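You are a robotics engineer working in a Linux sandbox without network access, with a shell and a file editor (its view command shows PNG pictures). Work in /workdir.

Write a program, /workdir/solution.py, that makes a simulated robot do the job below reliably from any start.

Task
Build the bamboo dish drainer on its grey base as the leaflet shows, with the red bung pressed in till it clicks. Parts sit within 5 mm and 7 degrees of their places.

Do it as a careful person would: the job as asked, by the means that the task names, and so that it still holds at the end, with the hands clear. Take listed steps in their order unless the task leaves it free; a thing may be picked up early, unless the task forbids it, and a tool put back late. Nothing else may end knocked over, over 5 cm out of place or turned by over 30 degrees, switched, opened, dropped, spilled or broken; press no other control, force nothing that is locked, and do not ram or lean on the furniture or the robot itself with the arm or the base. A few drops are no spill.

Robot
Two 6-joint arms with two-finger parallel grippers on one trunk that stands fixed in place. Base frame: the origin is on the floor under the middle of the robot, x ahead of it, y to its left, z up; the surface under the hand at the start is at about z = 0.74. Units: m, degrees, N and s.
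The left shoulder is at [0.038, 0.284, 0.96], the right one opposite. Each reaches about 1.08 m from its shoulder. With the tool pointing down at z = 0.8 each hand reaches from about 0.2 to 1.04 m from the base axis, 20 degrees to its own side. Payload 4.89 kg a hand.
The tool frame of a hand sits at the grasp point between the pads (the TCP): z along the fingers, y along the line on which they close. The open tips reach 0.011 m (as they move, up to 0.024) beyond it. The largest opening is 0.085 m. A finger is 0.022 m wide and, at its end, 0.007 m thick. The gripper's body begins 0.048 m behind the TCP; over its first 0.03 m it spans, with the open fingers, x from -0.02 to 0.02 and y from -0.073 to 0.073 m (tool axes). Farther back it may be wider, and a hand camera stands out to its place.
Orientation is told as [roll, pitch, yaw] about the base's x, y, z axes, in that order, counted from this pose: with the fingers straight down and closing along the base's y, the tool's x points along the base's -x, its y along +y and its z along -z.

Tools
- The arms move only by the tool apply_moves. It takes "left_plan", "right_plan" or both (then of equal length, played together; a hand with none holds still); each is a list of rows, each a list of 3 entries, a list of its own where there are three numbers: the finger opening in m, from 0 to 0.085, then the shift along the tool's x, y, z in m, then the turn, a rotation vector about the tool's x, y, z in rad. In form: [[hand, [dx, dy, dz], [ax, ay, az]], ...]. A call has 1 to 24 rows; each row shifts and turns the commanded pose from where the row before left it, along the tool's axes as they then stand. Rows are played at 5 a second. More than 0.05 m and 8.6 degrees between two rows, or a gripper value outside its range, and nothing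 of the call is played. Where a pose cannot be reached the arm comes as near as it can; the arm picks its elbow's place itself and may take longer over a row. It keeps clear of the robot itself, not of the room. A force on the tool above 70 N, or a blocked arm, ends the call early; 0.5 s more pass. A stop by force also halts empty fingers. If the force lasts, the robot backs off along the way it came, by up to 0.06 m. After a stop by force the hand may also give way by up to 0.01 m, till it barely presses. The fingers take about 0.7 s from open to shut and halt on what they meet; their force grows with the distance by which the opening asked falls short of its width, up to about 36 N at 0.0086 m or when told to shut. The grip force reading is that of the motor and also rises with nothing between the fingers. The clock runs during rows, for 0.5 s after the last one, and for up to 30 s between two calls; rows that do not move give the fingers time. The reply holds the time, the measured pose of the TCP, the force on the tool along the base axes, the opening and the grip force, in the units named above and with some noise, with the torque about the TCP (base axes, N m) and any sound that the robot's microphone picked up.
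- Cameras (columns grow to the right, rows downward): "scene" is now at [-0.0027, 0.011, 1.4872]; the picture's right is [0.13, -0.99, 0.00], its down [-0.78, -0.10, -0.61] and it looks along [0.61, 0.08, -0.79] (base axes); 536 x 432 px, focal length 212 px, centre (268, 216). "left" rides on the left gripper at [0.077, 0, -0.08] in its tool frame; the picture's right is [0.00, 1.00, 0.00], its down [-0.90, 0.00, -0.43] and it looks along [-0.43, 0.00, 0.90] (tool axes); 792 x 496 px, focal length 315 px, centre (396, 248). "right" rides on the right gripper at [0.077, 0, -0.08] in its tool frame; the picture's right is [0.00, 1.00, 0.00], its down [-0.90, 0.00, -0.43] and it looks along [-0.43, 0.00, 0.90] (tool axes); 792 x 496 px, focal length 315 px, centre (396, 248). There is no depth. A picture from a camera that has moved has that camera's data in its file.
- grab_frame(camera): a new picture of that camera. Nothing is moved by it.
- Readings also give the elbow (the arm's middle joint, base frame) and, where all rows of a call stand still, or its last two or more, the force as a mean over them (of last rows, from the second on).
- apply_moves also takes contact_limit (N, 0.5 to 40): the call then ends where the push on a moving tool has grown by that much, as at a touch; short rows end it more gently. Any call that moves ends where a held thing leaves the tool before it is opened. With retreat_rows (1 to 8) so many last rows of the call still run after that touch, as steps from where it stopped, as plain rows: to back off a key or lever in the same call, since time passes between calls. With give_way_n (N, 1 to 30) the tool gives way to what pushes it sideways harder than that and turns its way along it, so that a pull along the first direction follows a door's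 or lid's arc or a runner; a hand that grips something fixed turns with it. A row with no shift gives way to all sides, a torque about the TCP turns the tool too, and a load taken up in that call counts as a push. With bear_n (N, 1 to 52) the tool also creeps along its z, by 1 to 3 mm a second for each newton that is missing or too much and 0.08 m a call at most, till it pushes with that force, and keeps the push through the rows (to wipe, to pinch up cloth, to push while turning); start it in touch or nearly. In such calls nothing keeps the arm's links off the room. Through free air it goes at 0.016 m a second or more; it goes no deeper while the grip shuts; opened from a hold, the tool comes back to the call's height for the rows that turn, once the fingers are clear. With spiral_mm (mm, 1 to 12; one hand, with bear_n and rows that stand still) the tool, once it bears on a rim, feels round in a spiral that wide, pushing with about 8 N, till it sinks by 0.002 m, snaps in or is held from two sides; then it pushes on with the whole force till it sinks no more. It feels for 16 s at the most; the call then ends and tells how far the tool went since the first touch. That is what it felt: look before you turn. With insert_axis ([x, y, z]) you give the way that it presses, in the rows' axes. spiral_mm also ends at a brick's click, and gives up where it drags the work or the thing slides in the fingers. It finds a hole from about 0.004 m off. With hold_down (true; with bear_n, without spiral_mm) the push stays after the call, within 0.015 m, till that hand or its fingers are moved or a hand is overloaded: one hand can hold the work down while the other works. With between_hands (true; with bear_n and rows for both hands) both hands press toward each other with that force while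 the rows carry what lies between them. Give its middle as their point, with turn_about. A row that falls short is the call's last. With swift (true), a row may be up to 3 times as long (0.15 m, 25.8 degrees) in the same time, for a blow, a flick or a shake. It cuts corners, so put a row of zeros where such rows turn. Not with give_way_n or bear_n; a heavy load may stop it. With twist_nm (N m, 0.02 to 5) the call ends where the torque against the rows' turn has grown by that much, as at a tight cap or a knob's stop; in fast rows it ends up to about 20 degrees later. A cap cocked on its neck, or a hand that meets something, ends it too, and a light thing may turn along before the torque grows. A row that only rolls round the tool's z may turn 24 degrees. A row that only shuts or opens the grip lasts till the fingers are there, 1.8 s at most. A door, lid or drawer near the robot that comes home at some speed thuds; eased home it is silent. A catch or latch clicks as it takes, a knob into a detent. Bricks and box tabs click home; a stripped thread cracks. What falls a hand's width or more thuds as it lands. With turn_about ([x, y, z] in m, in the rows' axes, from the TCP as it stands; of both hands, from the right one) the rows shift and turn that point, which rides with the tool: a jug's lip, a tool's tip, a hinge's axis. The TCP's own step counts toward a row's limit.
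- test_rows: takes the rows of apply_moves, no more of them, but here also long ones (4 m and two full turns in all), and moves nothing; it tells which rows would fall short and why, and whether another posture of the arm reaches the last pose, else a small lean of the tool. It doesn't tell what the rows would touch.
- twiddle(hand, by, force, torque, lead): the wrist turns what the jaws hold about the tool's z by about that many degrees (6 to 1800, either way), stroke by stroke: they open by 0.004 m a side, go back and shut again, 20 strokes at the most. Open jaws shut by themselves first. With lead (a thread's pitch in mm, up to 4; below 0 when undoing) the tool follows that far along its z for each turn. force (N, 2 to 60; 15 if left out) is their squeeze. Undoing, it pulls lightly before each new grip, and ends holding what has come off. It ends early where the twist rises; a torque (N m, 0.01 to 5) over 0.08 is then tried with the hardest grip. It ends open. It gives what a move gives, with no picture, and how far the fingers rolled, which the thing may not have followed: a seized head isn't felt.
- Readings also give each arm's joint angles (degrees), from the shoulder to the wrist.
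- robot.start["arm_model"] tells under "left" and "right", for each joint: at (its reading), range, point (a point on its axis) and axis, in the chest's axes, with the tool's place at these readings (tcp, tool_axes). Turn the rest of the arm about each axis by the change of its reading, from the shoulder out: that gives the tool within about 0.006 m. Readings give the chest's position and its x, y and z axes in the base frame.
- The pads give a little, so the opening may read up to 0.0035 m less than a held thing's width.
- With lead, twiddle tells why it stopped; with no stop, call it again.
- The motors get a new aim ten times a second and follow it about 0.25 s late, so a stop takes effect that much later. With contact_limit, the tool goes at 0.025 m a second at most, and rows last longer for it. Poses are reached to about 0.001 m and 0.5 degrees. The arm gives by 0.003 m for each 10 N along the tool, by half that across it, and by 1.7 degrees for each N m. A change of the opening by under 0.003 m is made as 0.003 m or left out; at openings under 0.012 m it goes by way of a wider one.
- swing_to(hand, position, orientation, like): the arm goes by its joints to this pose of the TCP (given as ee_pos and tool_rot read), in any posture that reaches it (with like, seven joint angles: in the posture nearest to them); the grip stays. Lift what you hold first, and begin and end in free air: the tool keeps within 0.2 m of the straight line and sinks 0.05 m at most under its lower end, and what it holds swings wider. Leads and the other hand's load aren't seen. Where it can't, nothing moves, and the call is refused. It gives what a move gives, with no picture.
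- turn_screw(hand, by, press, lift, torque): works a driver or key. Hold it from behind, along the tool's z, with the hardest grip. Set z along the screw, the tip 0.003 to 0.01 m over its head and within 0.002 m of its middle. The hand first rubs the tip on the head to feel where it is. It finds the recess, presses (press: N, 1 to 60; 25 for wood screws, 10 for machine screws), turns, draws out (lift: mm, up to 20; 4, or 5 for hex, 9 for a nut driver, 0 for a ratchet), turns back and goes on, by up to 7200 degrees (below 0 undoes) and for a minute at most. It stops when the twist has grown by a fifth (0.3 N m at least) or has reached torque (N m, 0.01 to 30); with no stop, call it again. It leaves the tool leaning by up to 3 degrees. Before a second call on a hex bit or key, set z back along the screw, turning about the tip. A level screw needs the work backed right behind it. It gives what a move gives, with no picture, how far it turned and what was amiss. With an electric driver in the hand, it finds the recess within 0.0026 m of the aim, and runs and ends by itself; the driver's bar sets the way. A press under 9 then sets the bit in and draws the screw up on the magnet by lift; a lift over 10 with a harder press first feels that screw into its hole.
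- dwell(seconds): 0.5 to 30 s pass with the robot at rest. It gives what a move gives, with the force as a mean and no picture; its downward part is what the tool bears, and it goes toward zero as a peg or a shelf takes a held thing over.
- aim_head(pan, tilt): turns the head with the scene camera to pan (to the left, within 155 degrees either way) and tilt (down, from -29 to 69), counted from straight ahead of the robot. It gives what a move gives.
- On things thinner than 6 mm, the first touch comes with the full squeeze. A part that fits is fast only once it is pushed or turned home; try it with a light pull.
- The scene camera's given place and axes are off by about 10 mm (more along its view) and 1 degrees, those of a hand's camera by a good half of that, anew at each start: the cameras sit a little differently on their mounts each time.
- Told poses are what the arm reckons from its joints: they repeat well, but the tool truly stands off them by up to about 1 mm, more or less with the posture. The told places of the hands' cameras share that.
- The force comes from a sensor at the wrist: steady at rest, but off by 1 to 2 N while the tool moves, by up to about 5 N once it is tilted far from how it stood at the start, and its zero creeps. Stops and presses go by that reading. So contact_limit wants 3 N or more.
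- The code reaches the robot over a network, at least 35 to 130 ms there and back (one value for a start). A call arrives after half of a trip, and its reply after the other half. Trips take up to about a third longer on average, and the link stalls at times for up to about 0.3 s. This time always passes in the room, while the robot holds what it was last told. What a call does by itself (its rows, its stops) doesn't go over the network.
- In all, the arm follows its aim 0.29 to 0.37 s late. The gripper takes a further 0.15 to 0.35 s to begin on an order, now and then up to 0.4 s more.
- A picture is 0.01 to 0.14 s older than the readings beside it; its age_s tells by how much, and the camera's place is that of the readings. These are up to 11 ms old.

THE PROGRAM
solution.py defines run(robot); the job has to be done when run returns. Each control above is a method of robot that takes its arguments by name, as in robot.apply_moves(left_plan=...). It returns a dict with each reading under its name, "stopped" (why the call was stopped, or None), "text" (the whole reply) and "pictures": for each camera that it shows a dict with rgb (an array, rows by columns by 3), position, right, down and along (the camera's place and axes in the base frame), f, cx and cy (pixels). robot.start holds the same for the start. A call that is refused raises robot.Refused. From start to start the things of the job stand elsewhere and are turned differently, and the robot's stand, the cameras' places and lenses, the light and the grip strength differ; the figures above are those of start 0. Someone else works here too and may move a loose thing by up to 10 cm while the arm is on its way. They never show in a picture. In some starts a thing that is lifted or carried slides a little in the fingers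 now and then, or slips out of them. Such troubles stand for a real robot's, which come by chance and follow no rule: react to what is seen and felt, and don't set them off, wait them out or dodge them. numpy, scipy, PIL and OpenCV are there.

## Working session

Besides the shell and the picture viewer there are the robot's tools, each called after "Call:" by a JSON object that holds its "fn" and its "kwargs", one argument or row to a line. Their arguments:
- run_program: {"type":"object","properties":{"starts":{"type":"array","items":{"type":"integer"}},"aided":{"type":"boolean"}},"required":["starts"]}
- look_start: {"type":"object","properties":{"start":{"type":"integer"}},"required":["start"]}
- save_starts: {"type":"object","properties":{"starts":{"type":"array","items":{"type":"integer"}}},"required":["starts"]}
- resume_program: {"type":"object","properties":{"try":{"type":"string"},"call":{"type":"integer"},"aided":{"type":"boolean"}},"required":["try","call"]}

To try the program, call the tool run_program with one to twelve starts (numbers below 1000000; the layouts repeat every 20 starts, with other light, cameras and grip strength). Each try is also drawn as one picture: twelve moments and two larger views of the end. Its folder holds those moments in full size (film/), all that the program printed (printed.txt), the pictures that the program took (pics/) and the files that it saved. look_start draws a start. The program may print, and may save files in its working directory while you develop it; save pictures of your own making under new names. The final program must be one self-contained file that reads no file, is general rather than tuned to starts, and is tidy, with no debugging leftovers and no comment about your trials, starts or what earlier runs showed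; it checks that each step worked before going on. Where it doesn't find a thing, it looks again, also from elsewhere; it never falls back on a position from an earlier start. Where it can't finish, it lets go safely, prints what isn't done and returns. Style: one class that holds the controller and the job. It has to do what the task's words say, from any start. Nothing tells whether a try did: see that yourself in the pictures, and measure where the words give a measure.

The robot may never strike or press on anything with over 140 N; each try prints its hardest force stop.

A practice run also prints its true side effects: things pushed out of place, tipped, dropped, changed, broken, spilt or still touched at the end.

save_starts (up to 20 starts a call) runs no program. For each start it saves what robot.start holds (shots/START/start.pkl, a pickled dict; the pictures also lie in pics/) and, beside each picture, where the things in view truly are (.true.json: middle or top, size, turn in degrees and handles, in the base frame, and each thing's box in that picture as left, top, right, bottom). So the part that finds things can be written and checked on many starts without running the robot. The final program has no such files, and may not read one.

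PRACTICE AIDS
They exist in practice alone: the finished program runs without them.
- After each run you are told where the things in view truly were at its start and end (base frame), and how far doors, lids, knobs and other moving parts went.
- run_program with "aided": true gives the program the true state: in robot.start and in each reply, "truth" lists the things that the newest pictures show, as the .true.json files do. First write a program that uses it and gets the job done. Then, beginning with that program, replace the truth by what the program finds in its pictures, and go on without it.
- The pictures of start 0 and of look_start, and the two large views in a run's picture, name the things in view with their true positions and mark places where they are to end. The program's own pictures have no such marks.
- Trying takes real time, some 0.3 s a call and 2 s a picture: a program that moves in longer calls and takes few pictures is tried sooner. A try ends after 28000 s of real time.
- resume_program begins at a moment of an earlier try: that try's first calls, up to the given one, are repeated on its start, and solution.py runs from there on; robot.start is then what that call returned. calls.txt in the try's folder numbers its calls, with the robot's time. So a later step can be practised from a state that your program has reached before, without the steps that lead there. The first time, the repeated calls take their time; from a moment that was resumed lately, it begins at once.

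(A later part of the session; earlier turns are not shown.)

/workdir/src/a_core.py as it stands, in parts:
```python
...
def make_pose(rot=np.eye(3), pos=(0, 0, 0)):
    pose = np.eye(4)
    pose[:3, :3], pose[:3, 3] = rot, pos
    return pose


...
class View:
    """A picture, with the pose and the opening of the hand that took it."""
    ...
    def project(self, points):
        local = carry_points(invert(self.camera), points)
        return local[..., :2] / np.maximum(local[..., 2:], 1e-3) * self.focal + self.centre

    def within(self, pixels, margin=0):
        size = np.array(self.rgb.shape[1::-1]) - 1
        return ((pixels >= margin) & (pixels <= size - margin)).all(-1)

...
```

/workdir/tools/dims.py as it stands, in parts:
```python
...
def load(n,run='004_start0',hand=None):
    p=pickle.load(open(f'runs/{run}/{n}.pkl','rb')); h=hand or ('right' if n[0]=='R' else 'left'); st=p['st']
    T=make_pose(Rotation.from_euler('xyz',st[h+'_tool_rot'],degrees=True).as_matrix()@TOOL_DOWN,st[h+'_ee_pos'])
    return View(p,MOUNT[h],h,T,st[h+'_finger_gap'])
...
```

View /workdir/v/sheet_scene.png

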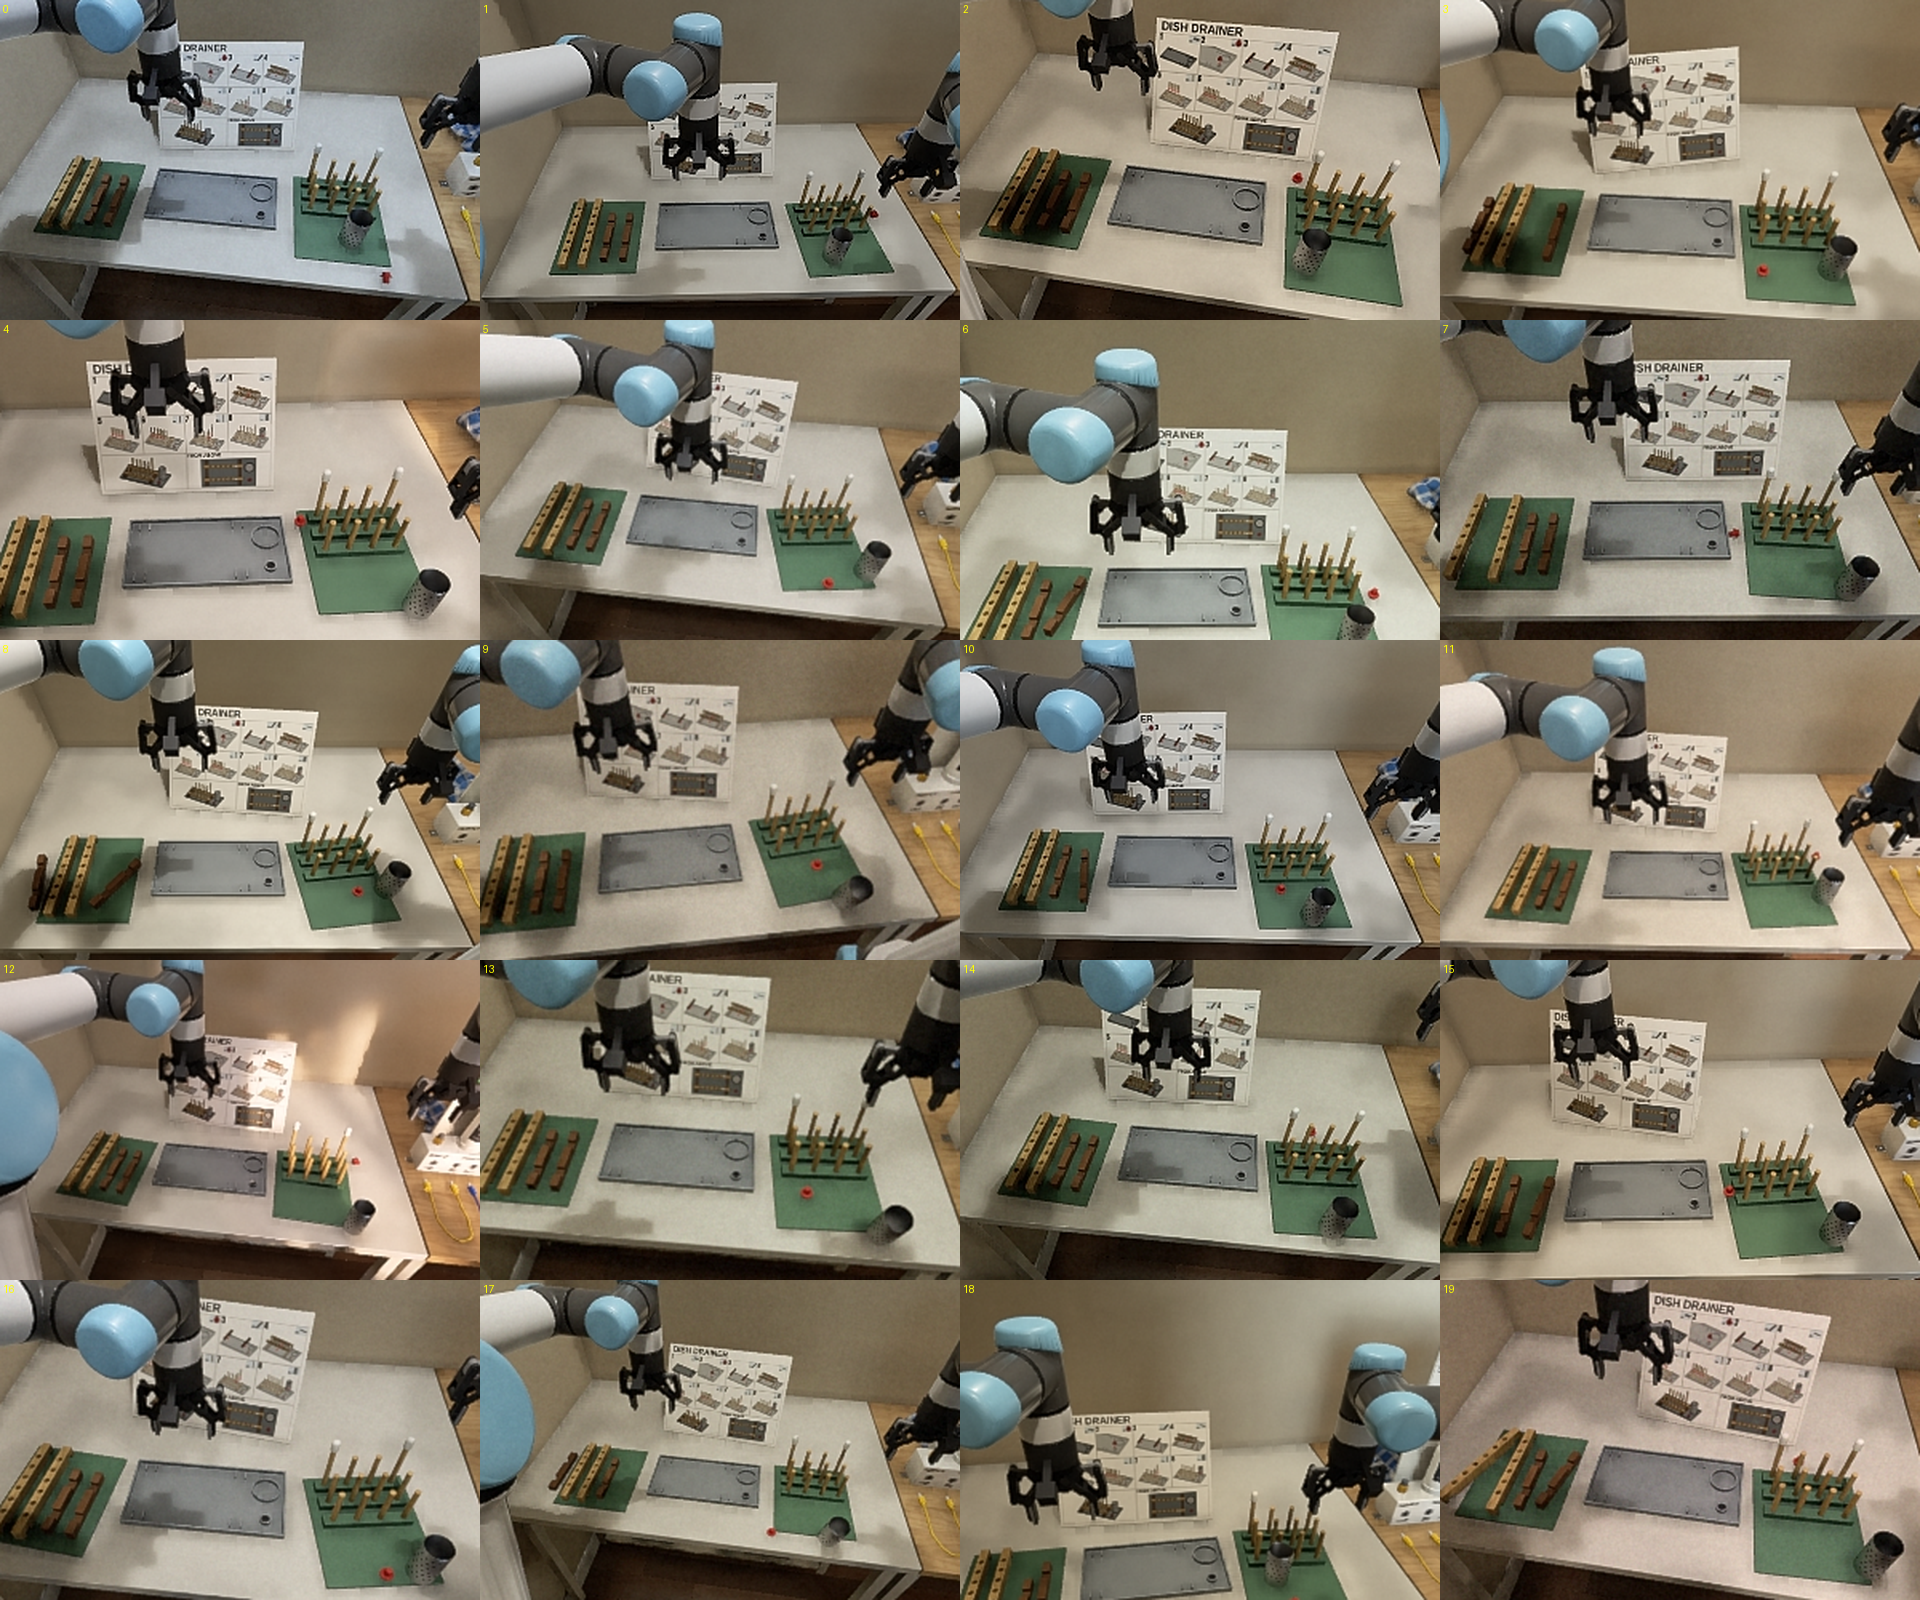

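View /workdir/start0/pics/000_scene.png

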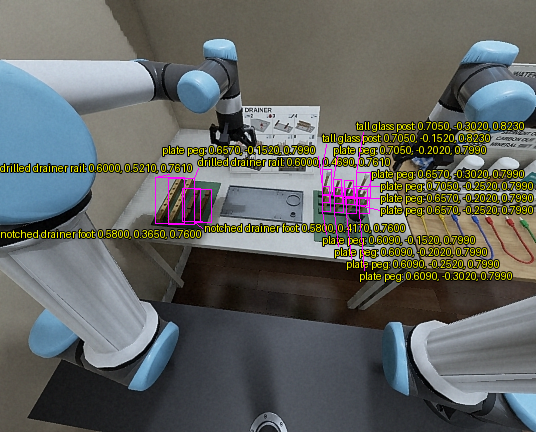

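```bash
cd /workdir; cat > /tmp/a.py <<'E'
import pickle,json,glob,numpy as np
s=pickle.load(open('shots/0/start.pkl','rb'))
print([k for k in s])
for h in ('left','right'):
    m=s['arm_model'][h]
    print(h, json.dumps(m) if not isinstance(m,dict) else '')
    if isinstance(m,dict):
        for k,v in m.items(): print('  ',k,v)
import os
print(os.listdir('shots/0'),os.listdir('shots/0/pics'))
t=json.load(open(glob.glob('shots/0/pics/*scene*.true.json')[0]))
print(json.dumps(t)[:1500])
E
python3 /tmp/a.py; cat runs/005_start0/printed.txt | cut -c1-200 | head -70
```

```text
['stopped', 'text', 'time_s', 'left_ee_pos', 'left_tool_rot', 'left_force', 'left_wrist_torque', 'left_finger_gap', 'left_grip_force', 'left_joint angles', 'left_elbow', 'right_ee_pos', 'right_tool_rot', 'right_force', 'right_wrist_torque', 'right_finger_gap', 'right_grip_force', 'right_joint angles', 'right_elbow', 'chest position', 'chest axes', 'head pan, tilt', 'pictures', 'arm_model']
left 
   at [9.23, 14.38, 0.0, 91.86, 106.18, 89.92, 9.22]
   range [[-170.0, 170.0], [-95.0, 112.0], [0.0, 0.0], [2.0, 164.0], [-66.0, 273.0], [-170.0, 170.0], [-175.0, 175.0]]
   point [[0.06, 0.42, 0.0], [0.0379, 0.2838, 0.0], [0.0379, 0.2838, 0.0], [0.1631, 0.3962, 0.4117], [0.5346, 0.3358, 0.3021], [0.5142, 0.2104, 0.3021], [0.6128, 0.1943, 0.202]]
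   axis [[0.0, 0.0, -1.0], [0.1604, 0.9871, 0.0], [0.0, 0.0, 0.0], [0.1604, 0.9871, 0.0], [-0.1604, -0.9871, 0.0], [0.9871, -0.1604, -0.001], [0.0012, 0.0011, 1.0]]
   slides [False, False, False, False, False, False, False]
   tcp [0.6126, 0.1941, 0.0599]
   tool_axes [[-1.0, 0.0002, 0.0012], [0.0002, 1.0, -0.0011], [-0.0012, -0.0011, -1.0]]
right 
   at [-8.12, 1.27, 0.0, 103.95, 105.22, 90.01, -8.17]
   range [[-170.0, 170.0], [-95.0, 112.0], [0.0, 0.0], [2.0, 164.0], [-66.0, 273.0], [-170.0, 170.0], [-175.0, 175.0]]
   point [[0.06, -0.42, 0.0], [0.0795, -0.2834, 0.0], [0.0795, -0.2834, 0.0], [0.0703, -0.4144, 0.4249], [0.4448, -0.4679, 0.322], [0.4627, -0.3421, 0.322], [0.5617, -0.3563, 0.2219]]
   axis [[0.0, 0.0, 1.0], [0.1413, 0.99, 0.0], [0.0, 0.0, 0.0], [0.1413, 0.99, 0.0], [-0.1413, -0.99, 0.0], [-0.99, 0.1413, 0.0001], [-0.0001, -0.0002, -1.0]]
   slides [False, False, False, False, False, False, False]
   tcp [0.5617, -0.3563, 0.0799]
   tool_axes [[-1.0, -0.0007, 0.0001], [-0.0007, 1.0, -0.0002], [-0.0001, -0.0002, -1.0]]
['start.pkl', 'pics'] ['000_scene.png', '000_left.json', '000_left.png', '000_scene.json', '000_scene.true.json', '000_right.true.json', '000_right.png', '000_left.true.json', '000_right.json']
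{"time_s": 0.0, "things": [{"name": "notched drainer foot", "centre": [0.58, 0.417, 0.76], "size": [0.018, 0.168, 0.024], "yaw": -90.0, "tilt": 0, "foot_top_z": [0.748, 0.772], "box": [182, 188, 200, 221]}, {"name": "drilled drainer rail", "centre": [0.6, 0.521, 0.761], "size": [0.25, 0.02, 0.026], "yaw": 0.0, "tilt": 0, "foot_top_z": [0.748, 0.774], "box": [155, 177, 184, 223]}, {"name": "notched drainer foot", "centre": [0.58, 0.365, 0.76], "size": [0.018, 0.168, 0.024], "yaw": -90.0, "tilt": 0, "foot_top_z": [0.748, 0.772], "box": [194, 189, 211, 222]}, {"name": "drilled drainer rail", "centre": [0.6, 0.469, 0.761], "size": [0.25, 0.02, 0.026], "yaw": 0.0, "tilt": 0, "foot_top_z": [0.748, 0.774], "box": [168, 178, 194, 224]}, {"name": "plate peg", "centre": [0.705, -0.202, 0.799], "size": [0.012, 0.012, 0.1], "yaw": -90.0, "tilt": 0, "foot_top_z": [0.749, 0.849], "box": [333, 179, 341, 195]}, {"name": "plate peg", "centre": [0.705, -0.252, 0.799], "size": [0.012, 0.012, 0.1], "yaw": -90.0, "tilt": 0, "foot_top_z": [0.749, 0.849], "box": [344, 180, 353, 196]}, {"name": "plate peg", "centre": [0.657, -0.152, 0.799], "size": [0.012, 0.012, 0.1], "yaw": -90.0, "tilt": 0, "foot_top_z": [0.749, 0.849], "box": [322, 186, 329, 202]}, {"name": "plate peg", "centre": [0.657, -0.202, 0.799], "size": [0.012, 0.012, 0.1], "yaw": -90.0, "tilt": 0, "foot_top_z": [0.749, 0.849], "box": [334, 187, 342, 203]}, {"name": "plate peg", "centre": [0.657, -0.252, 0.799], "size": [0.012, 0.012, 0.
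go left [0.6  0.2  0.85] err [ 0.4  0.2 -0.1] [ 0.  -0.1  0. ] F [-0.2, -0.1, -0.1] gap 0.0299 0.1 None [] t 2.1 2.34
[0. 0. 0.] [0.  0.  0.1] [0.0, -0.1, 0.0] [0.0, -0.1, -0.1] 2.9 None
[0. 0. 0.] [0.  0.1 0. ] [0.0, -0.1, 0.0] [0.0, 0.0, -0.2] 3.8 None
[0. 0. 0.] [0. 0. 0.] [0.0, -0.1, 0.0] [-0.1, -0.2, -0.2] 4.6 None

[0.   0.25 0.  ] [ 0.   -0.15  0.  ] [0.0, -0.1, 0.0] [0.0, -0.2, 0.0] 5.5 None
[0.  0.5 0. ] [ 0.  -0.5  0. ] [0.0, -0.1, 0.0] [-0.2, 0.0, 0.0] 6.3 None
[0.   0.75 0.  ] [ 0.   -0.75  0.  ] [0.0, -0.1, 0.0] [-0.1, -0.1, -0.1] 7.2 None
[0. 1. 0.] [-0.3  0.1  0. ] [0.0, -0.1, 0.0] [-0.4, -0.3, 0.2] 8.0 None
[0.   1.25 0.  ] [-0.2  -0.25  0.  ] [0.0, -0.1, 0.0] [-0.1, -0.1, 0.1] 8.8 None
[0.  1.5 0. ] [-0.2 -0.5  0. ] [0.0, -0.1, 0.0] [-0.2, -0.2, 0.2] 9.7 None
[0.   1.75 0.  ] [-0.2  -0.75  0.  ] [0.0, -0.1, 0.0] [-0.1, -0.1, 0.1] 10.5 None

[0.  1.5 0. ] [-0.2 -0.5  0. ] [0.0, -0.1, 0.0] [-0.2, -0.2, 0.1] 11.4 None
[0.   1.25 0.  ] [-0.2  -0.25  0.  ] [0.0, -0.1, 0.0] [-0.3, -0.3, 0.1] 12.2 None
[0. 1. 0.] [-0.2  0.   0. ] [0.0, -0.1, 0.0] [-0.1, -0.1, 0.1] 13.1 None
[0.   0.75 0.  ] [-0.2   0.25  0.  ] [0.0, -0.1, 0.0] [0.1, -0.4, 0.0] 14.0 None
[0.  0.5 0. ] [ 0.  -0.6  0.1] [0.0, -0.1, 0.0] [0.2, 0.1, 0.0] 14.8 None
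[0.   0.25 0.  ] [ 0.   -0.25  0.1 ] [0.0, -0.1, 0.0] [0.1, 0.0, 0.1] 15.7 None
[0. 0. 0.] [ 0.  -0.1  0.1] [0.0, -0.1, 0.0] [0.1, 0.0, 0.1] 16.5 None

[0.25 0.   0.  ] [-0.25 -0.1   0.1 ] [0.0, -0.1, 0.0] [0.0, 0.1, 0.0] 17.4 None
[0.5 0.  0. ] [-0.5  0.   0.1] [0.0, -0.1, 0.0] [0.0, 0.2, 0.1] 18.2 None
[0.75 0.   0.  ] [-0.75 -0.1   0.1 ] [0.0, -0.1, 0.0] [0.0, 0.1, -0.1] 19.1 None
[1. 0. 0.] [-1.  -0.1  0.1] [0.0, -0.1, 0.0] [-0.1, 0.1, 0.0] 19.9 None
[1.25 0.   0.  ] [ 0.15 -0.1   0.1 ] [0.0, -0.1, 0.0] [-0.1, 0.3, -0.1] 20.8 None
[1.5 0.  0. ] [-0.2 -0.1  0. ] [0.0, -0.1, 0.0] [0.0, 0.1, 0.0] 21.6 None
[1.75 0.   0.  ] [-0.45 -0.1   0.  ] [0.0, -0.1, 0.0] [-0.1, 0.1, -0.1] 22.4 None

[1.5 0.  0. ] [-0.2 -0.1  0. ] [0.0, -0.1, 0.0] [-0.1, 0.4, 0.2] 23.3 None
[1.25 0.   0.  ] [ 0.05 -0.1   0.  ] [0.0, -0.1, 0.0] [-0.2, 0.3, -0.1] 24.4 None
[1. 0. 0.] [ 0.3 -0.1  0. ] [0.0, -0.1, 0.0] [-0.1, 0.1, -0.2] 25.2 None
[0.75 0.   0.  ] [-0.85  0.    0.2 ] [0.0, -0.1, 0.0] [0.0, 0.0, -0.2] 26.1 None
[0.5 0.  0. ] [-0.5  0.1  0.2] [0.0, -0.1, 0.0] [-0.1, 0.3, -0.1] 26.9 None
[0.25 0.   0.  ] [-0.25  0.    0.2 ] [0.0, -0.1, 0.0] [-0.1, 0.2, -0.2] 27.8 None
[0. 0. 0.] [0.  0.  0.2] [0.0, -0.1, 0.0] [0.1, 0.3, 0.0] 28.6 None

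[ 0.  0. -3.] [ 0.2 -0.1 -0. ] [0.0, 0.0, 0.0] [-0.2, -0.2, 0.1] 29.5 None
[ 0.  0. -6.] [ 0.1 -0.1  0.1] [0.0, -0.1, 0.0] [0.1, -0.3, 0.7] 30.4 None
[ 0.  0. -9.] [ 0.1 -0.1 -0.1] [0.0, -0.1, 0.0] [0.0, 0.0, 0.2] 31.2 None
[  0.   0. -12.] [ 0.1 -0.1 -0.4] [0.0, 0.0, 0.0] [-0.2, -0.3, 0.3] 32.0 None
[  0.   0. -15.] [-0.1 -0.2 -0.1] [0.0, 0.0, 0.0] [-0.1, 0.1, 0.0] 32.9 None
[  0.   0. -18.] [-0.2 -0.1  0.4] [0.0, 0.0, 0.0] [-0.3, -0.2, 0.5] 33.7 None
[  0.   0. -21.] [0.  0.2 0.5] [0.0, -0.1, 0.0] [-0.2, -0.1, 0.4] 34.6 None
[  0.   0. -24.] [-0.1 -0.1  0.5] [0.0, -0.1, 0.0] [-0.1, -0.3, 0.4] 35.4 None

[  0.   0. -18.] [-0.4  0.  -0.1] [0.0, 0.0, 0.0] [0.2, 0.1, -0.2] 36.3 None
[  0.   0. -12.] [-0.3 -0.2  0.4] [0.0, -0.1, 0.0] [-0.2, -0.1, -0.5] 37.1 None
[ 0.  0. -6.] [-0.4  0.  -0.1] [0.0, -0.1, 0.0] [0.3, 0.0, -0.3] 38.0 None
[0. 0. 0.] [-0.5 -0.1  0.3] [0.0, -0.1, 0.0] [0.2, -0.3, -0.4] 38.9 None
{'stopped': None, 'text': 'left hand would fall short: row 1, 2 (row 1: joint 3 at its end (1 is at the shoulder); short by 0.15 m and 0.0 degrees; another posture of the arm reaches the last pose)', 
{'stopped': None, 'text': 'every row is in reach', 'every row is in reach': '', 'pictures': {}}
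[   0.    0. -110.] [ 0.2 -0.1 29.4] [0.0, 0.0, 0.0] [0.3, -0.2, 1.0] 43.3 stopped in row 10 (left hand): the force on the tool changed by as much as was asked; the commanded pose now lies on the row'
time_s: 43.3
left_ee_pos: [0.6006, 0.2001, 0.7693]
left_tool_rot: [0.0, 0.0, 0.0]
left_force: [0.3, -0.2, 1.0]
left_wrist_torque: [0.01, 0.0, 0.03]
left_finger_gap: 0.0299
left_grip_force: 0.1
left_joint angles: [8.9, 32.2, 0.0, 109.8, 142.0, 90.0, 8.8]
left_elbow: [0.2819, 0.3779, 1.3199]
right_ee_pos: [0.5618, -0.3563, 1.0399]
right_tool_rot: [0.0, 0.0, 0.1]
right_force: [0.9, 0.9, 1.1]
right_wrist_torque: [-0.13, 0.13, 0.0]
right_finger_gap: 0.0852
right_grip_force: 0.0
right_joint angles: [-8.1, 1.3, 0.0, 104.0, 105.2, 90.0, -8.2]
right_elbow: [0.0701, -0.414, 1.385]
```

```bash
cd /workdir; cat > /tmp/a.py <<'E'
import pickle,json,glob,numpy as np
for i in range(20):
    T={}
    for f in glob.glob(f'shots/{i}/pics/*.true.json'):
        for t in json.load(open(f))['things']:
            T[(t['name'],tuple(t.get('centre',t.get('top',[0]))))]=t
    print(i)
    for (n,c),t in sorted(T.items()):
        if 'peg' in n and t['tilt']<2: continue
        if 'post' in n: continue
        print('   ',n[-12:],c,t.get('yaw'),t.get('tilt'),t.get('foot_top_z'),{k:v for k,v in t.items() if k not in('name','centre','size','yaw','tilt','foot_top_z','box')}, t['size'] if 'leaf' in n or 'base' in n else '')
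E
python3 /tmp/a.py | cut -c1-210
```

```text
0
    drainer rail (0.6, 0.469, 0.761) 0.0 0 [0.748, 0.774] {} 
    drainer rail (0.6, 0.521, 0.761) 0.0 0 [0.748, 0.774] {} 
    drainer foot (0.58, 0.365, 0.76) -90.0 0 [0.748, 0.772] {} 
    drainer foot (0.58, 0.417, 0.76) -90.0 0 [0.748, 0.772] {} 
1
    drainer rail (0.65, 0.319, 0.761) 0.0 0 [0.748, 0.774] {} 
    drainer rail (0.65, 0.371, 0.761) 0.0 0 [0.748, 0.774] {} 
    drainer foot (0.63, 0.215, 0.76) -90.0 0 [0.748, 0.772] {} 
    drainer foot (0.63, 0.267, 0.76) -90.0 0 [0.748, 0.772] {} 
2
    drainer rail (0.55, 0.469, 0.761) 0.0 0 [0.748, 0.774] {} 
    drainer rail (0.55, 0.521, 0.761) 0.0 0 [0.748, 0.774] {} 
    drainer foot (0.53, 0.365, 0.76) -90.0 0 [0.748, 0.772] {} 
    drainer foot (0.53, 0.417, 0.76) -90.0 0 [0.748, 0.772] {} 
3
    drainer rail (0.6, 0.419, 0.761) 0.0 0 [0.748, 0.774] {} 
    drainer rail (0.6, 0.471, 0.761) 0.0 0 [0.748, 0.774] {} 
    drainer foot (0.58, 0.315, 0.76) -90.0 0 [0.748, 0.772] {} 
    drainer foot (0.589, 0.507, 0.76) -89.0 0 [0.748, 0.772] {} 
4
    drainer rail (0.55, 0.369, 0.761) 0.0 0 [0.748, 0.774] {} 
    drainer rail (0.55, 0.421, 0.761) 0.0 0 [0.748, 0.774] {} 
    drainer foot (0.53, 0.265, 0.76) -90.0 0 [0.748, 0.772] {} 
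    drainer foot (0.53, 0.317, 0.76) -90.0 0 [0.748, 0.772] {} 
5
    drainer rail (0.6, 0.469, 0.761) 0.0 0 [0.748, 0.774] {} 
    drainer rail (0.6, 0.521, 0.761) 0.0 0 [0.748, 0.774] {} 
    drainer foot (0.58, 0.365, 0.76) -90.0 0 [0.748, 0.772] {} 
    drainer foot (0.58, 0.417, 0.76) -90.0 0 [0.748, 0.772] {} 
6
    drainer rail (0.701, 0.371, 0.761) -3.0 0 [0.748, 0.774] {} 
    drainer rail (0.703, 0.423, 0.761) -3.0 0 [0.748, 0.774] {} 
    drainer foot (0.678, 0.32, 0.76) -93.0 0 [0.748, 0.772] {} 
    drainer foot (0.693, 0.259, 0.76) -107.0 0 [0.748, 0.772] {} 
7
    drainer rail (0.55, 0.369, 0.761) 0.0 0 [0.748, 0.774] {} 
    drainer rail (0.562, 0.472, 0.753) -1.0 0 [0.74, 0.766] {} 
    drainer foot (0.53, 0.265, 0.76) -90.0 0 [0.748, 0.772] {} 
    drainer foot (0.53, 0.317, 0.76) -90.0 0 [0.748, 0.772] {} 
8
    drainer rail (0.5, 0.369, 0.761) 0.0 0 [0.748, 0.774] {} 
    drainer rail (0.5, 0.421, 0.761) 0.0 0 [0.748, 0.774] {} 
    drainer foot (0.471, 0.274, 0.76) -124.0 0 [0.748, 0.772] {} 
    drainer foot (0.481, 0.486, 0.752) 100.0 0 [0.74, 0.764] {} 
9
    drainer rail (0.5, 0.369, 0.761) 0.0 0 [0.748, 0.774] {} 
    drainer rail (0.5, 0.421, 0.761) 0.0 0 [0.748, 0.774] {} 
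    drainer foot (0.48, 0.265, 0.76) -90.0 0 [0.748, 0.772] {} 
    drainer foot (0.48, 0.317, 0.76) -90.0 0 [0.748, 0.772] {} 
10
    drainer rail (0.55, 0.419, 0.761) 0.0 0 [0.748, 0.774] {} 
    drainer rail (0.55, 0.471, 0.761) 0.0 0 [0.748, 0.774] {} 
    drainer foot (0.518, 0.3, 0.76) -80.0 0 [0.748, 0.772] {} 
    drainer foot (0.53, 0.367, 0.76) -90.0 0 [0.748, 0.772] {} 
11
    drainer rail (0.651, 0.391, 0.761) -4.0 0 [0.748, 0.774] {} 
    drainer rail (0.655, 0.442, 0.761) -4.0 0 [0.748, 0.774] {} 
    drainer foot (0.624, 0.288, 0.76) -94.0 0 [0.748, 0.772] {} 
    drainer foot (0.628, 0.34, 0.76) -94.0 0 [0.748, 0.772] {} 
12
    drainer rail (0.651, 0.461, 0.761) -5.0 0 [0.748, 0.774] {} 
    drainer rail (0.656, 0.512, 0.761) -5.0 0 [0.748, 0.774] {} 
    drainer foot (0.622, 0.359, 0.76) -95.0 0 [0.748, 0.772] {} 
    drainer foot (0.627, 0.411, 0.76) -95.0 0 [0.748, 0.772] {} 
13
    drainer rail (0.65, 0.469, 0.761) 0.0 0 [0.748, 0.774] {} 
    drainer rail (0.65, 0.521, 0.761) 0.0 0 [0.748, 0.774] {} 
    drainer foot (0.63, 0.365, 0.76) -90.0 0 [0.748, 0.772] {} 
    drainer foot (0.63, 0.417, 0.76) -90.0 0 [0.748, 0.772] {} 
14
    drainer rail (0.55, 0.423, 0.761) -3.0 0 [0.748, 0.774] {} 
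    drainer rail (0.553, 0.475, 0.761) -3.0 0 [0.748, 0.774] {} 
    drainer foot (0.524, 0.321, 0.76) -93.0 0 [0.748, 0.772] {} 
    drainer foot (0.527, 0.373, 0.76) -93.0 0 [0.748, 0.772] {} 
15
    drainer rail (0.55, 0.419, 0.761) 0.0 0 [0.748, 0.774] {} 
    drainer rail (0.55, 0.471, 0.761) 0.0 0 [0.748, 0.774] {} 
    drainer foot (0.523, 0.292, 0.76) 81.0 0 [0.748, 0.772] {} 
    drainer foot (0.53, 0.367, 0.76) -90.0 0 [0.748, 0.772] {} 
16
    drainer rail (0.55, 0.466, 0.761) -5.0 0 [0.748, 0.774] {} 
    drainer rail (0.555, 0.518, 0.761) -5.0 0 [0.748, 0.774] {} 
    drainer foot (0.521, 0.364, 0.76) -95.0 0 [0.748, 0.772] {} 
    drainer foot (0.526, 0.416, 0.76) -95.0 0 [0.748, 0.772] {} 
17
    drainer rail (0.7, 0.469, 0.761) 0.0 0 [0.748, 0.774] {} 
    drainer rail (0.7, 0.521, 0.761) 0.0 0 [0.748, 0.774] {} 
    drainer foot (0.68, 0.417, 0.76) -90.0 0 [0.748, 0.772] {} 
    drainer foot (0.699, 0.582, 0.749) 88.0 90 [0.74, 0.758] {} 
18
    drainer rail (0.7, 0.319, 0.761) 0.0 0 [0.748, 0.774] {} 
    drainer rail (0.7, 0.371, 0.761) 0.0 0 [0.748, 0.774] {} 
    drainer foot (0.63, 0.255, 0.76) 87.0 0 [0.748, 0.772] {} 
    drainer foot (0.68, 0.215, 0.76) -90.0 0 [0.748, 0.772] {} 
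19
    drainer rail (0.55, 0.469, 0.761) 0.0 0 [0.748, 0.774] {} 
    drainer rail (0.555, 0.55, 0.761) 159.0 0 [0.748, 0.774] {} 
    drainer foot (0.53, 0.417, 0.76) -90.0 0 [0.748, 0.772] {} 
    drainer foot (0.54, 0.354, 0.76) 77.0 0 [0.748, 0.772] {} 
```

View /workdir/v/sheet_right.png

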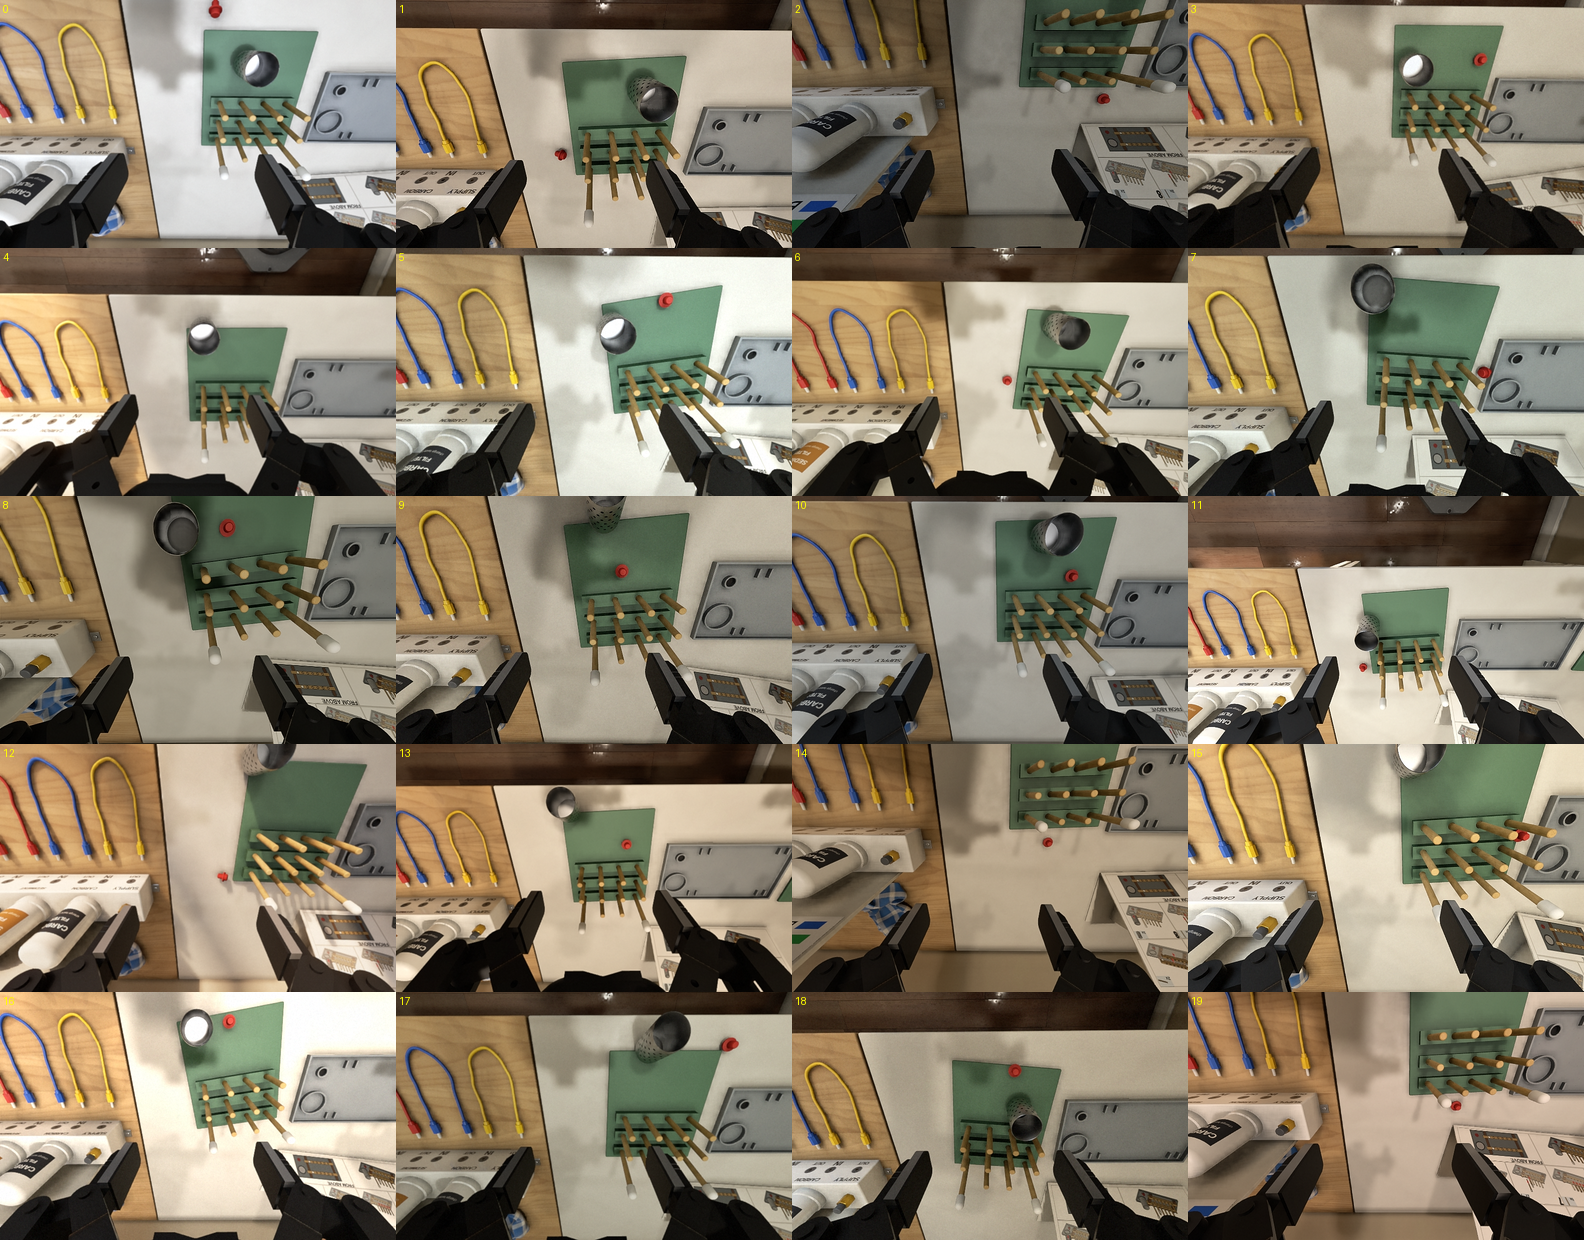

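View /workdir/shots/12/pics/000_left.png

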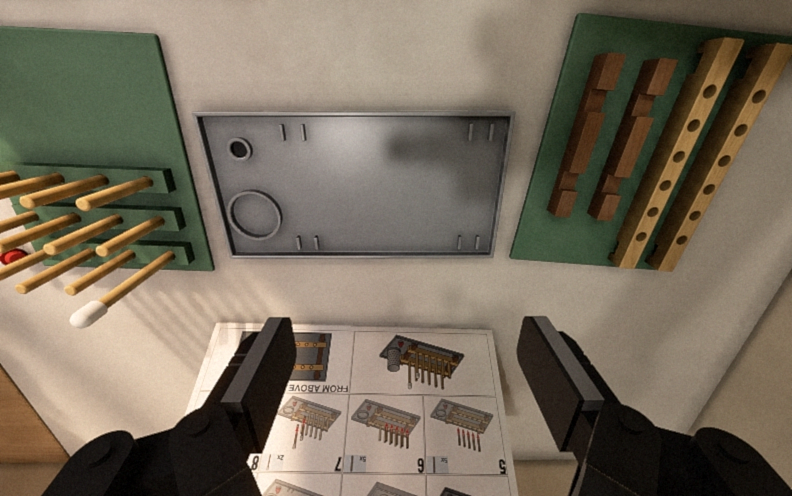

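```bash
cd /workdir; cat > /tmp/seg.py <<'E'
import sys,pickle; sys.path.insert(0,'src')
from a_core import *
def campose(p): return make_pose(Rotation.from_matrix(np.c_[p['right'],p['down'],p['along']]).as_matrix(),p['position'])
def white(v,c):
    g=np.stack(np.meshgrid(np.linspace(-.2,.2,30)+c[0],np.linspace(-.3,.3,40)+c[1],[.74]),-1).reshape(-1,3)
    px=v.project(g); px=px[v.within(px)].round().astype(int); col=v.rgb[px[:,1],px[:,0]]
    b=col.min(1); return np.median(col[b>=np.percentile(b,65)],0)
out=[]
cam=sys.argv[1]
for i in range(20):
    s=pickle.load(open(f'shots/{i}/start.pkl','rb')); p=s['pictures'][cam]; v=View(p,campose(p))
    w=white(v,(.6,-.1 if cam=='right' else .2)); L=np.log(v.rgb/w+.04)
    a=L[...,0]-L[...,1]; b=L[...,2]-L[...,1]; l=L.mean(2)
    im=np.zeros(v.rgb.shape,'u1')+255
    im[l<-.3]=(170,170,170); im[l<-.8]=(90,90,90); im[l<-1.9]=(0,0,0)
    im[(a<-.13)&(b<-.04)]=(0,160,0); im[(a-b>.38)&(a>.05)]=(0,160,255); im[a>.65]=(0,0,255)
    if cam=='scene': im=cv2.resize(im[80:330,68:468],(396,248),interpolation=cv2.INTER_NEAREST)
    else: im=cv2.resize(im,(396,248),interpolation=cv2.INTER_AREA)
    cv2.putText(im,str(i),(2,14),0,.5,(255,0,0),2); out.append(im)
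cv2.imwrite(f'v/{sys.argv[2]}.png',np.vstack([np.hstack(out[k:k+4]) for k in range(0,20,4)]))
E
python3 /tmp/seg.py right a; python3 /tmp/seg.py left b; python3 /tmp/seg.py scene c
```

```text
(no output)
```

View /workdir/v/a.png

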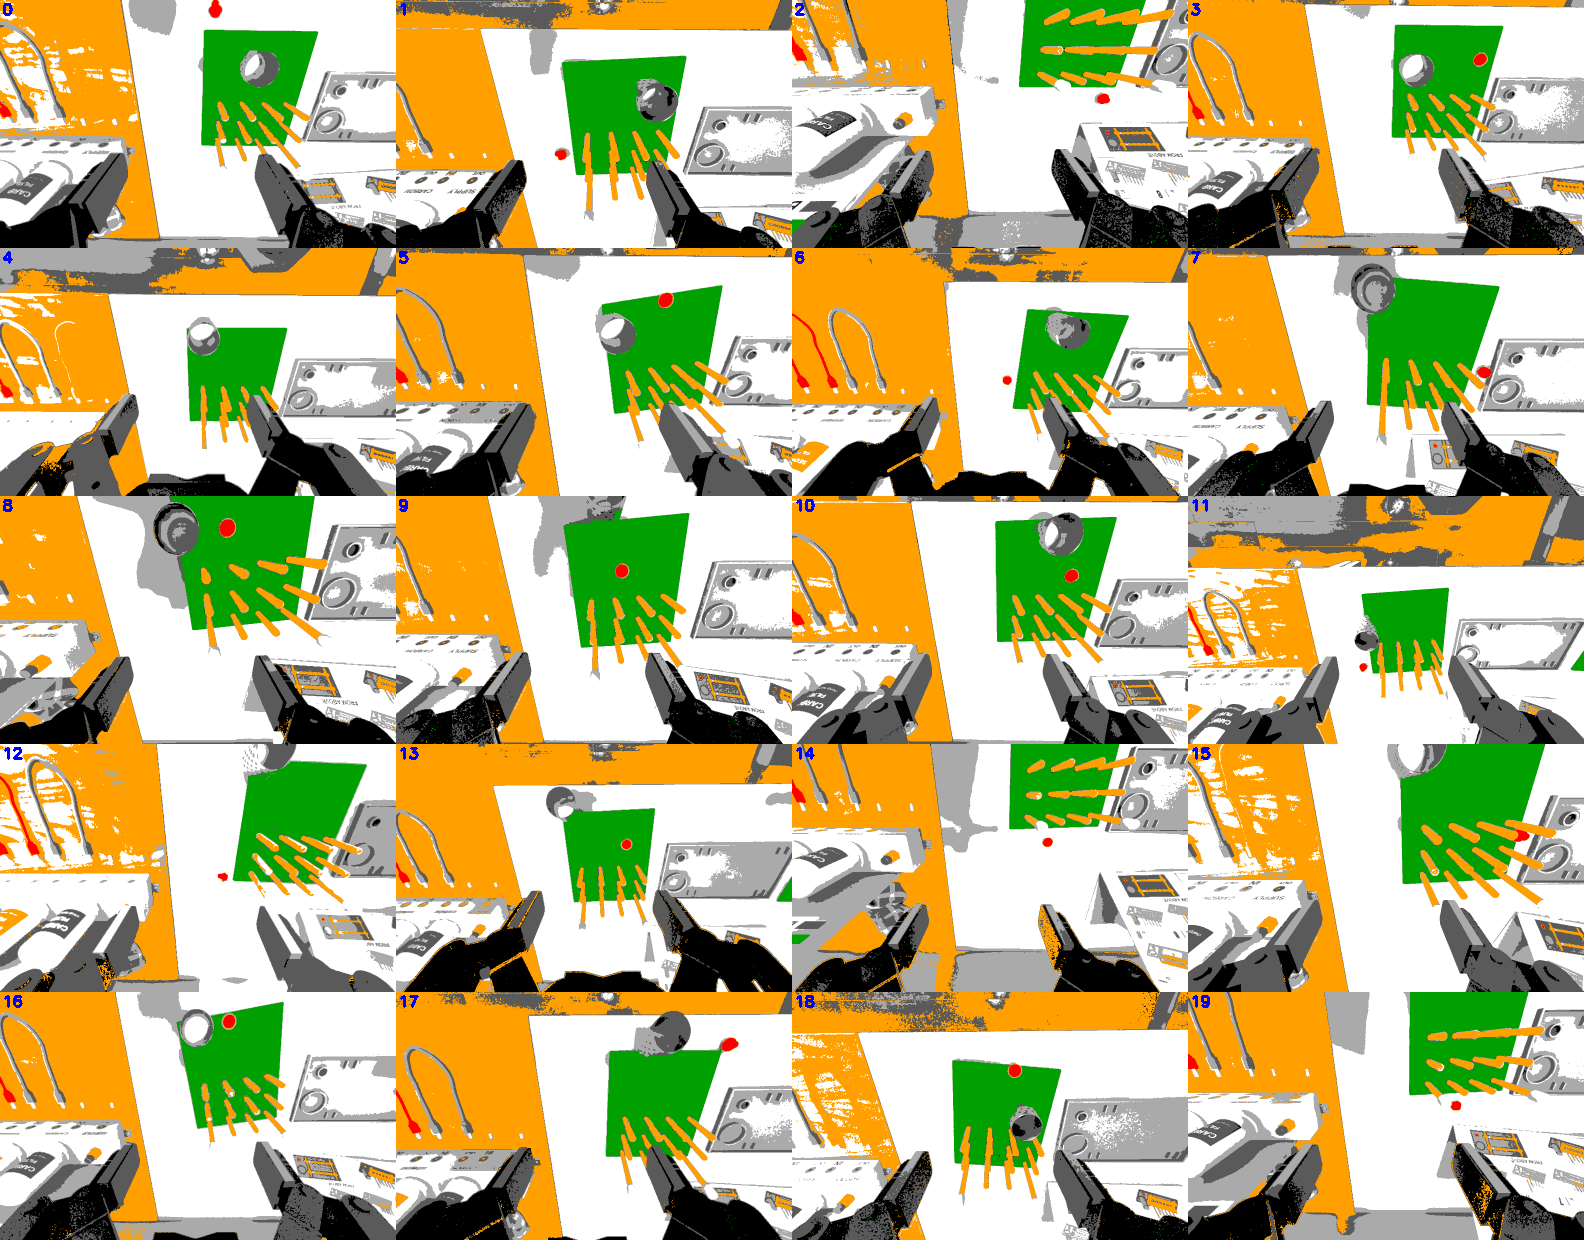

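View /workdir/v/b.png

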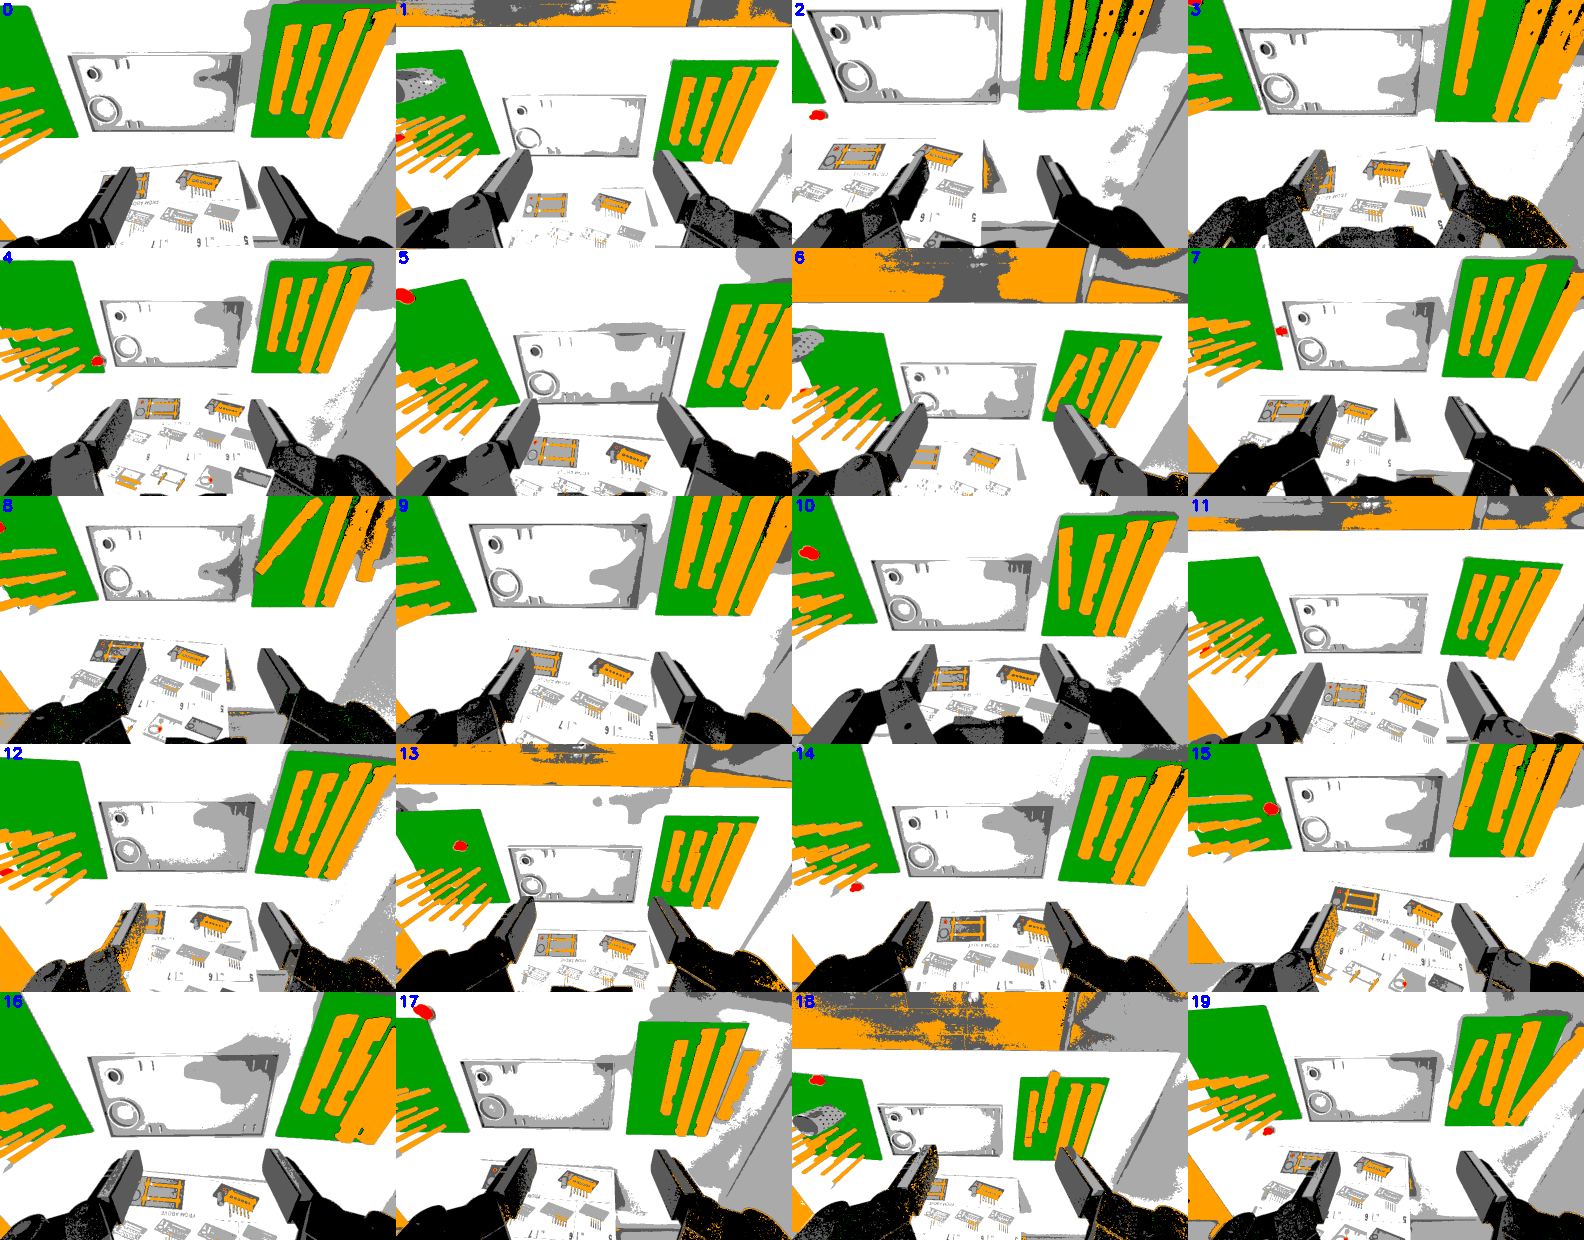

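```bash
cd /workdir; cat > /tmp/seg2.py <<'E'
exec(open('/tmp/seg.py').read().split('out=[]')[0])
for cam,name in (('scene','a'),('left','b'),('right','c')):
  out=[]
  for i in range(20):
    s=pickle.load(open(f'shots/{i}/start.pkl','rb')); p=s['pictures'][cam]; v=View(p,campose(p))
    w=white(v,(.6,-.1 if cam=='right' else .1)); L=np.log(v.rgb/w+.04)
    a=L[...,0]-L[...,1]; b=L[...,2]-L[...,1]; l=L.mean(2)
    if cam=='right':
        neutral=~((a<-.13)&(b<-.04))&~((a-b>.38)&(a>.05))
        disc=lambda n:cv2.getStructuringElement(cv2.MORPH_ELLIPSE,(n,n))
        dips=cv2.morphologyEx(l,cv2.MORPH_BLACKHAT,disc(7))>.08
        m=(cv2.morphologyEx((neutral&(dips|(l<-.6))).astype('u1'),cv2.MORPH_CLOSE,disc(13)))
        m=cv2.morphologyEx(m,cv2.MORPH_OPEN,disc(7))
        im=p['rgb'][...,::-1].copy(); im[m>0]=im[m>0]//2+np.array([127,0,127],'u1')
    else:
        im=cv2.applyColorMap(np.clip(128+(cv2.blur(b-a,(3,3))-.15*l)*700,0,255).astype('u1'),cv2.COLORMAP_JET)
        im[((a<-.13)&(b<-.04))]=0
    if cam=='scene': im=cv2.resize(im[80:330,68:468],(396,248),interpolation=cv2.INTER_NEAREST)
    else: im=cv2.resize(im,(396,248),interpolation=cv2.INTER_AREA)
    cv2.putText(im,str(i),(2,14),0,.5,(255,255,255),2); out.append(im)
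  cv2.imwrite(f'v/{name}.png',cv2.resize(np.vstack([np.hstack(out[k:k+4]) for k in range(0,20,4)]),None,fx=.8,fy=.8,interpolation=cv2.INTER_AREA))
E
python3 /tmp/seg2.py
```

```text
(no output)
```

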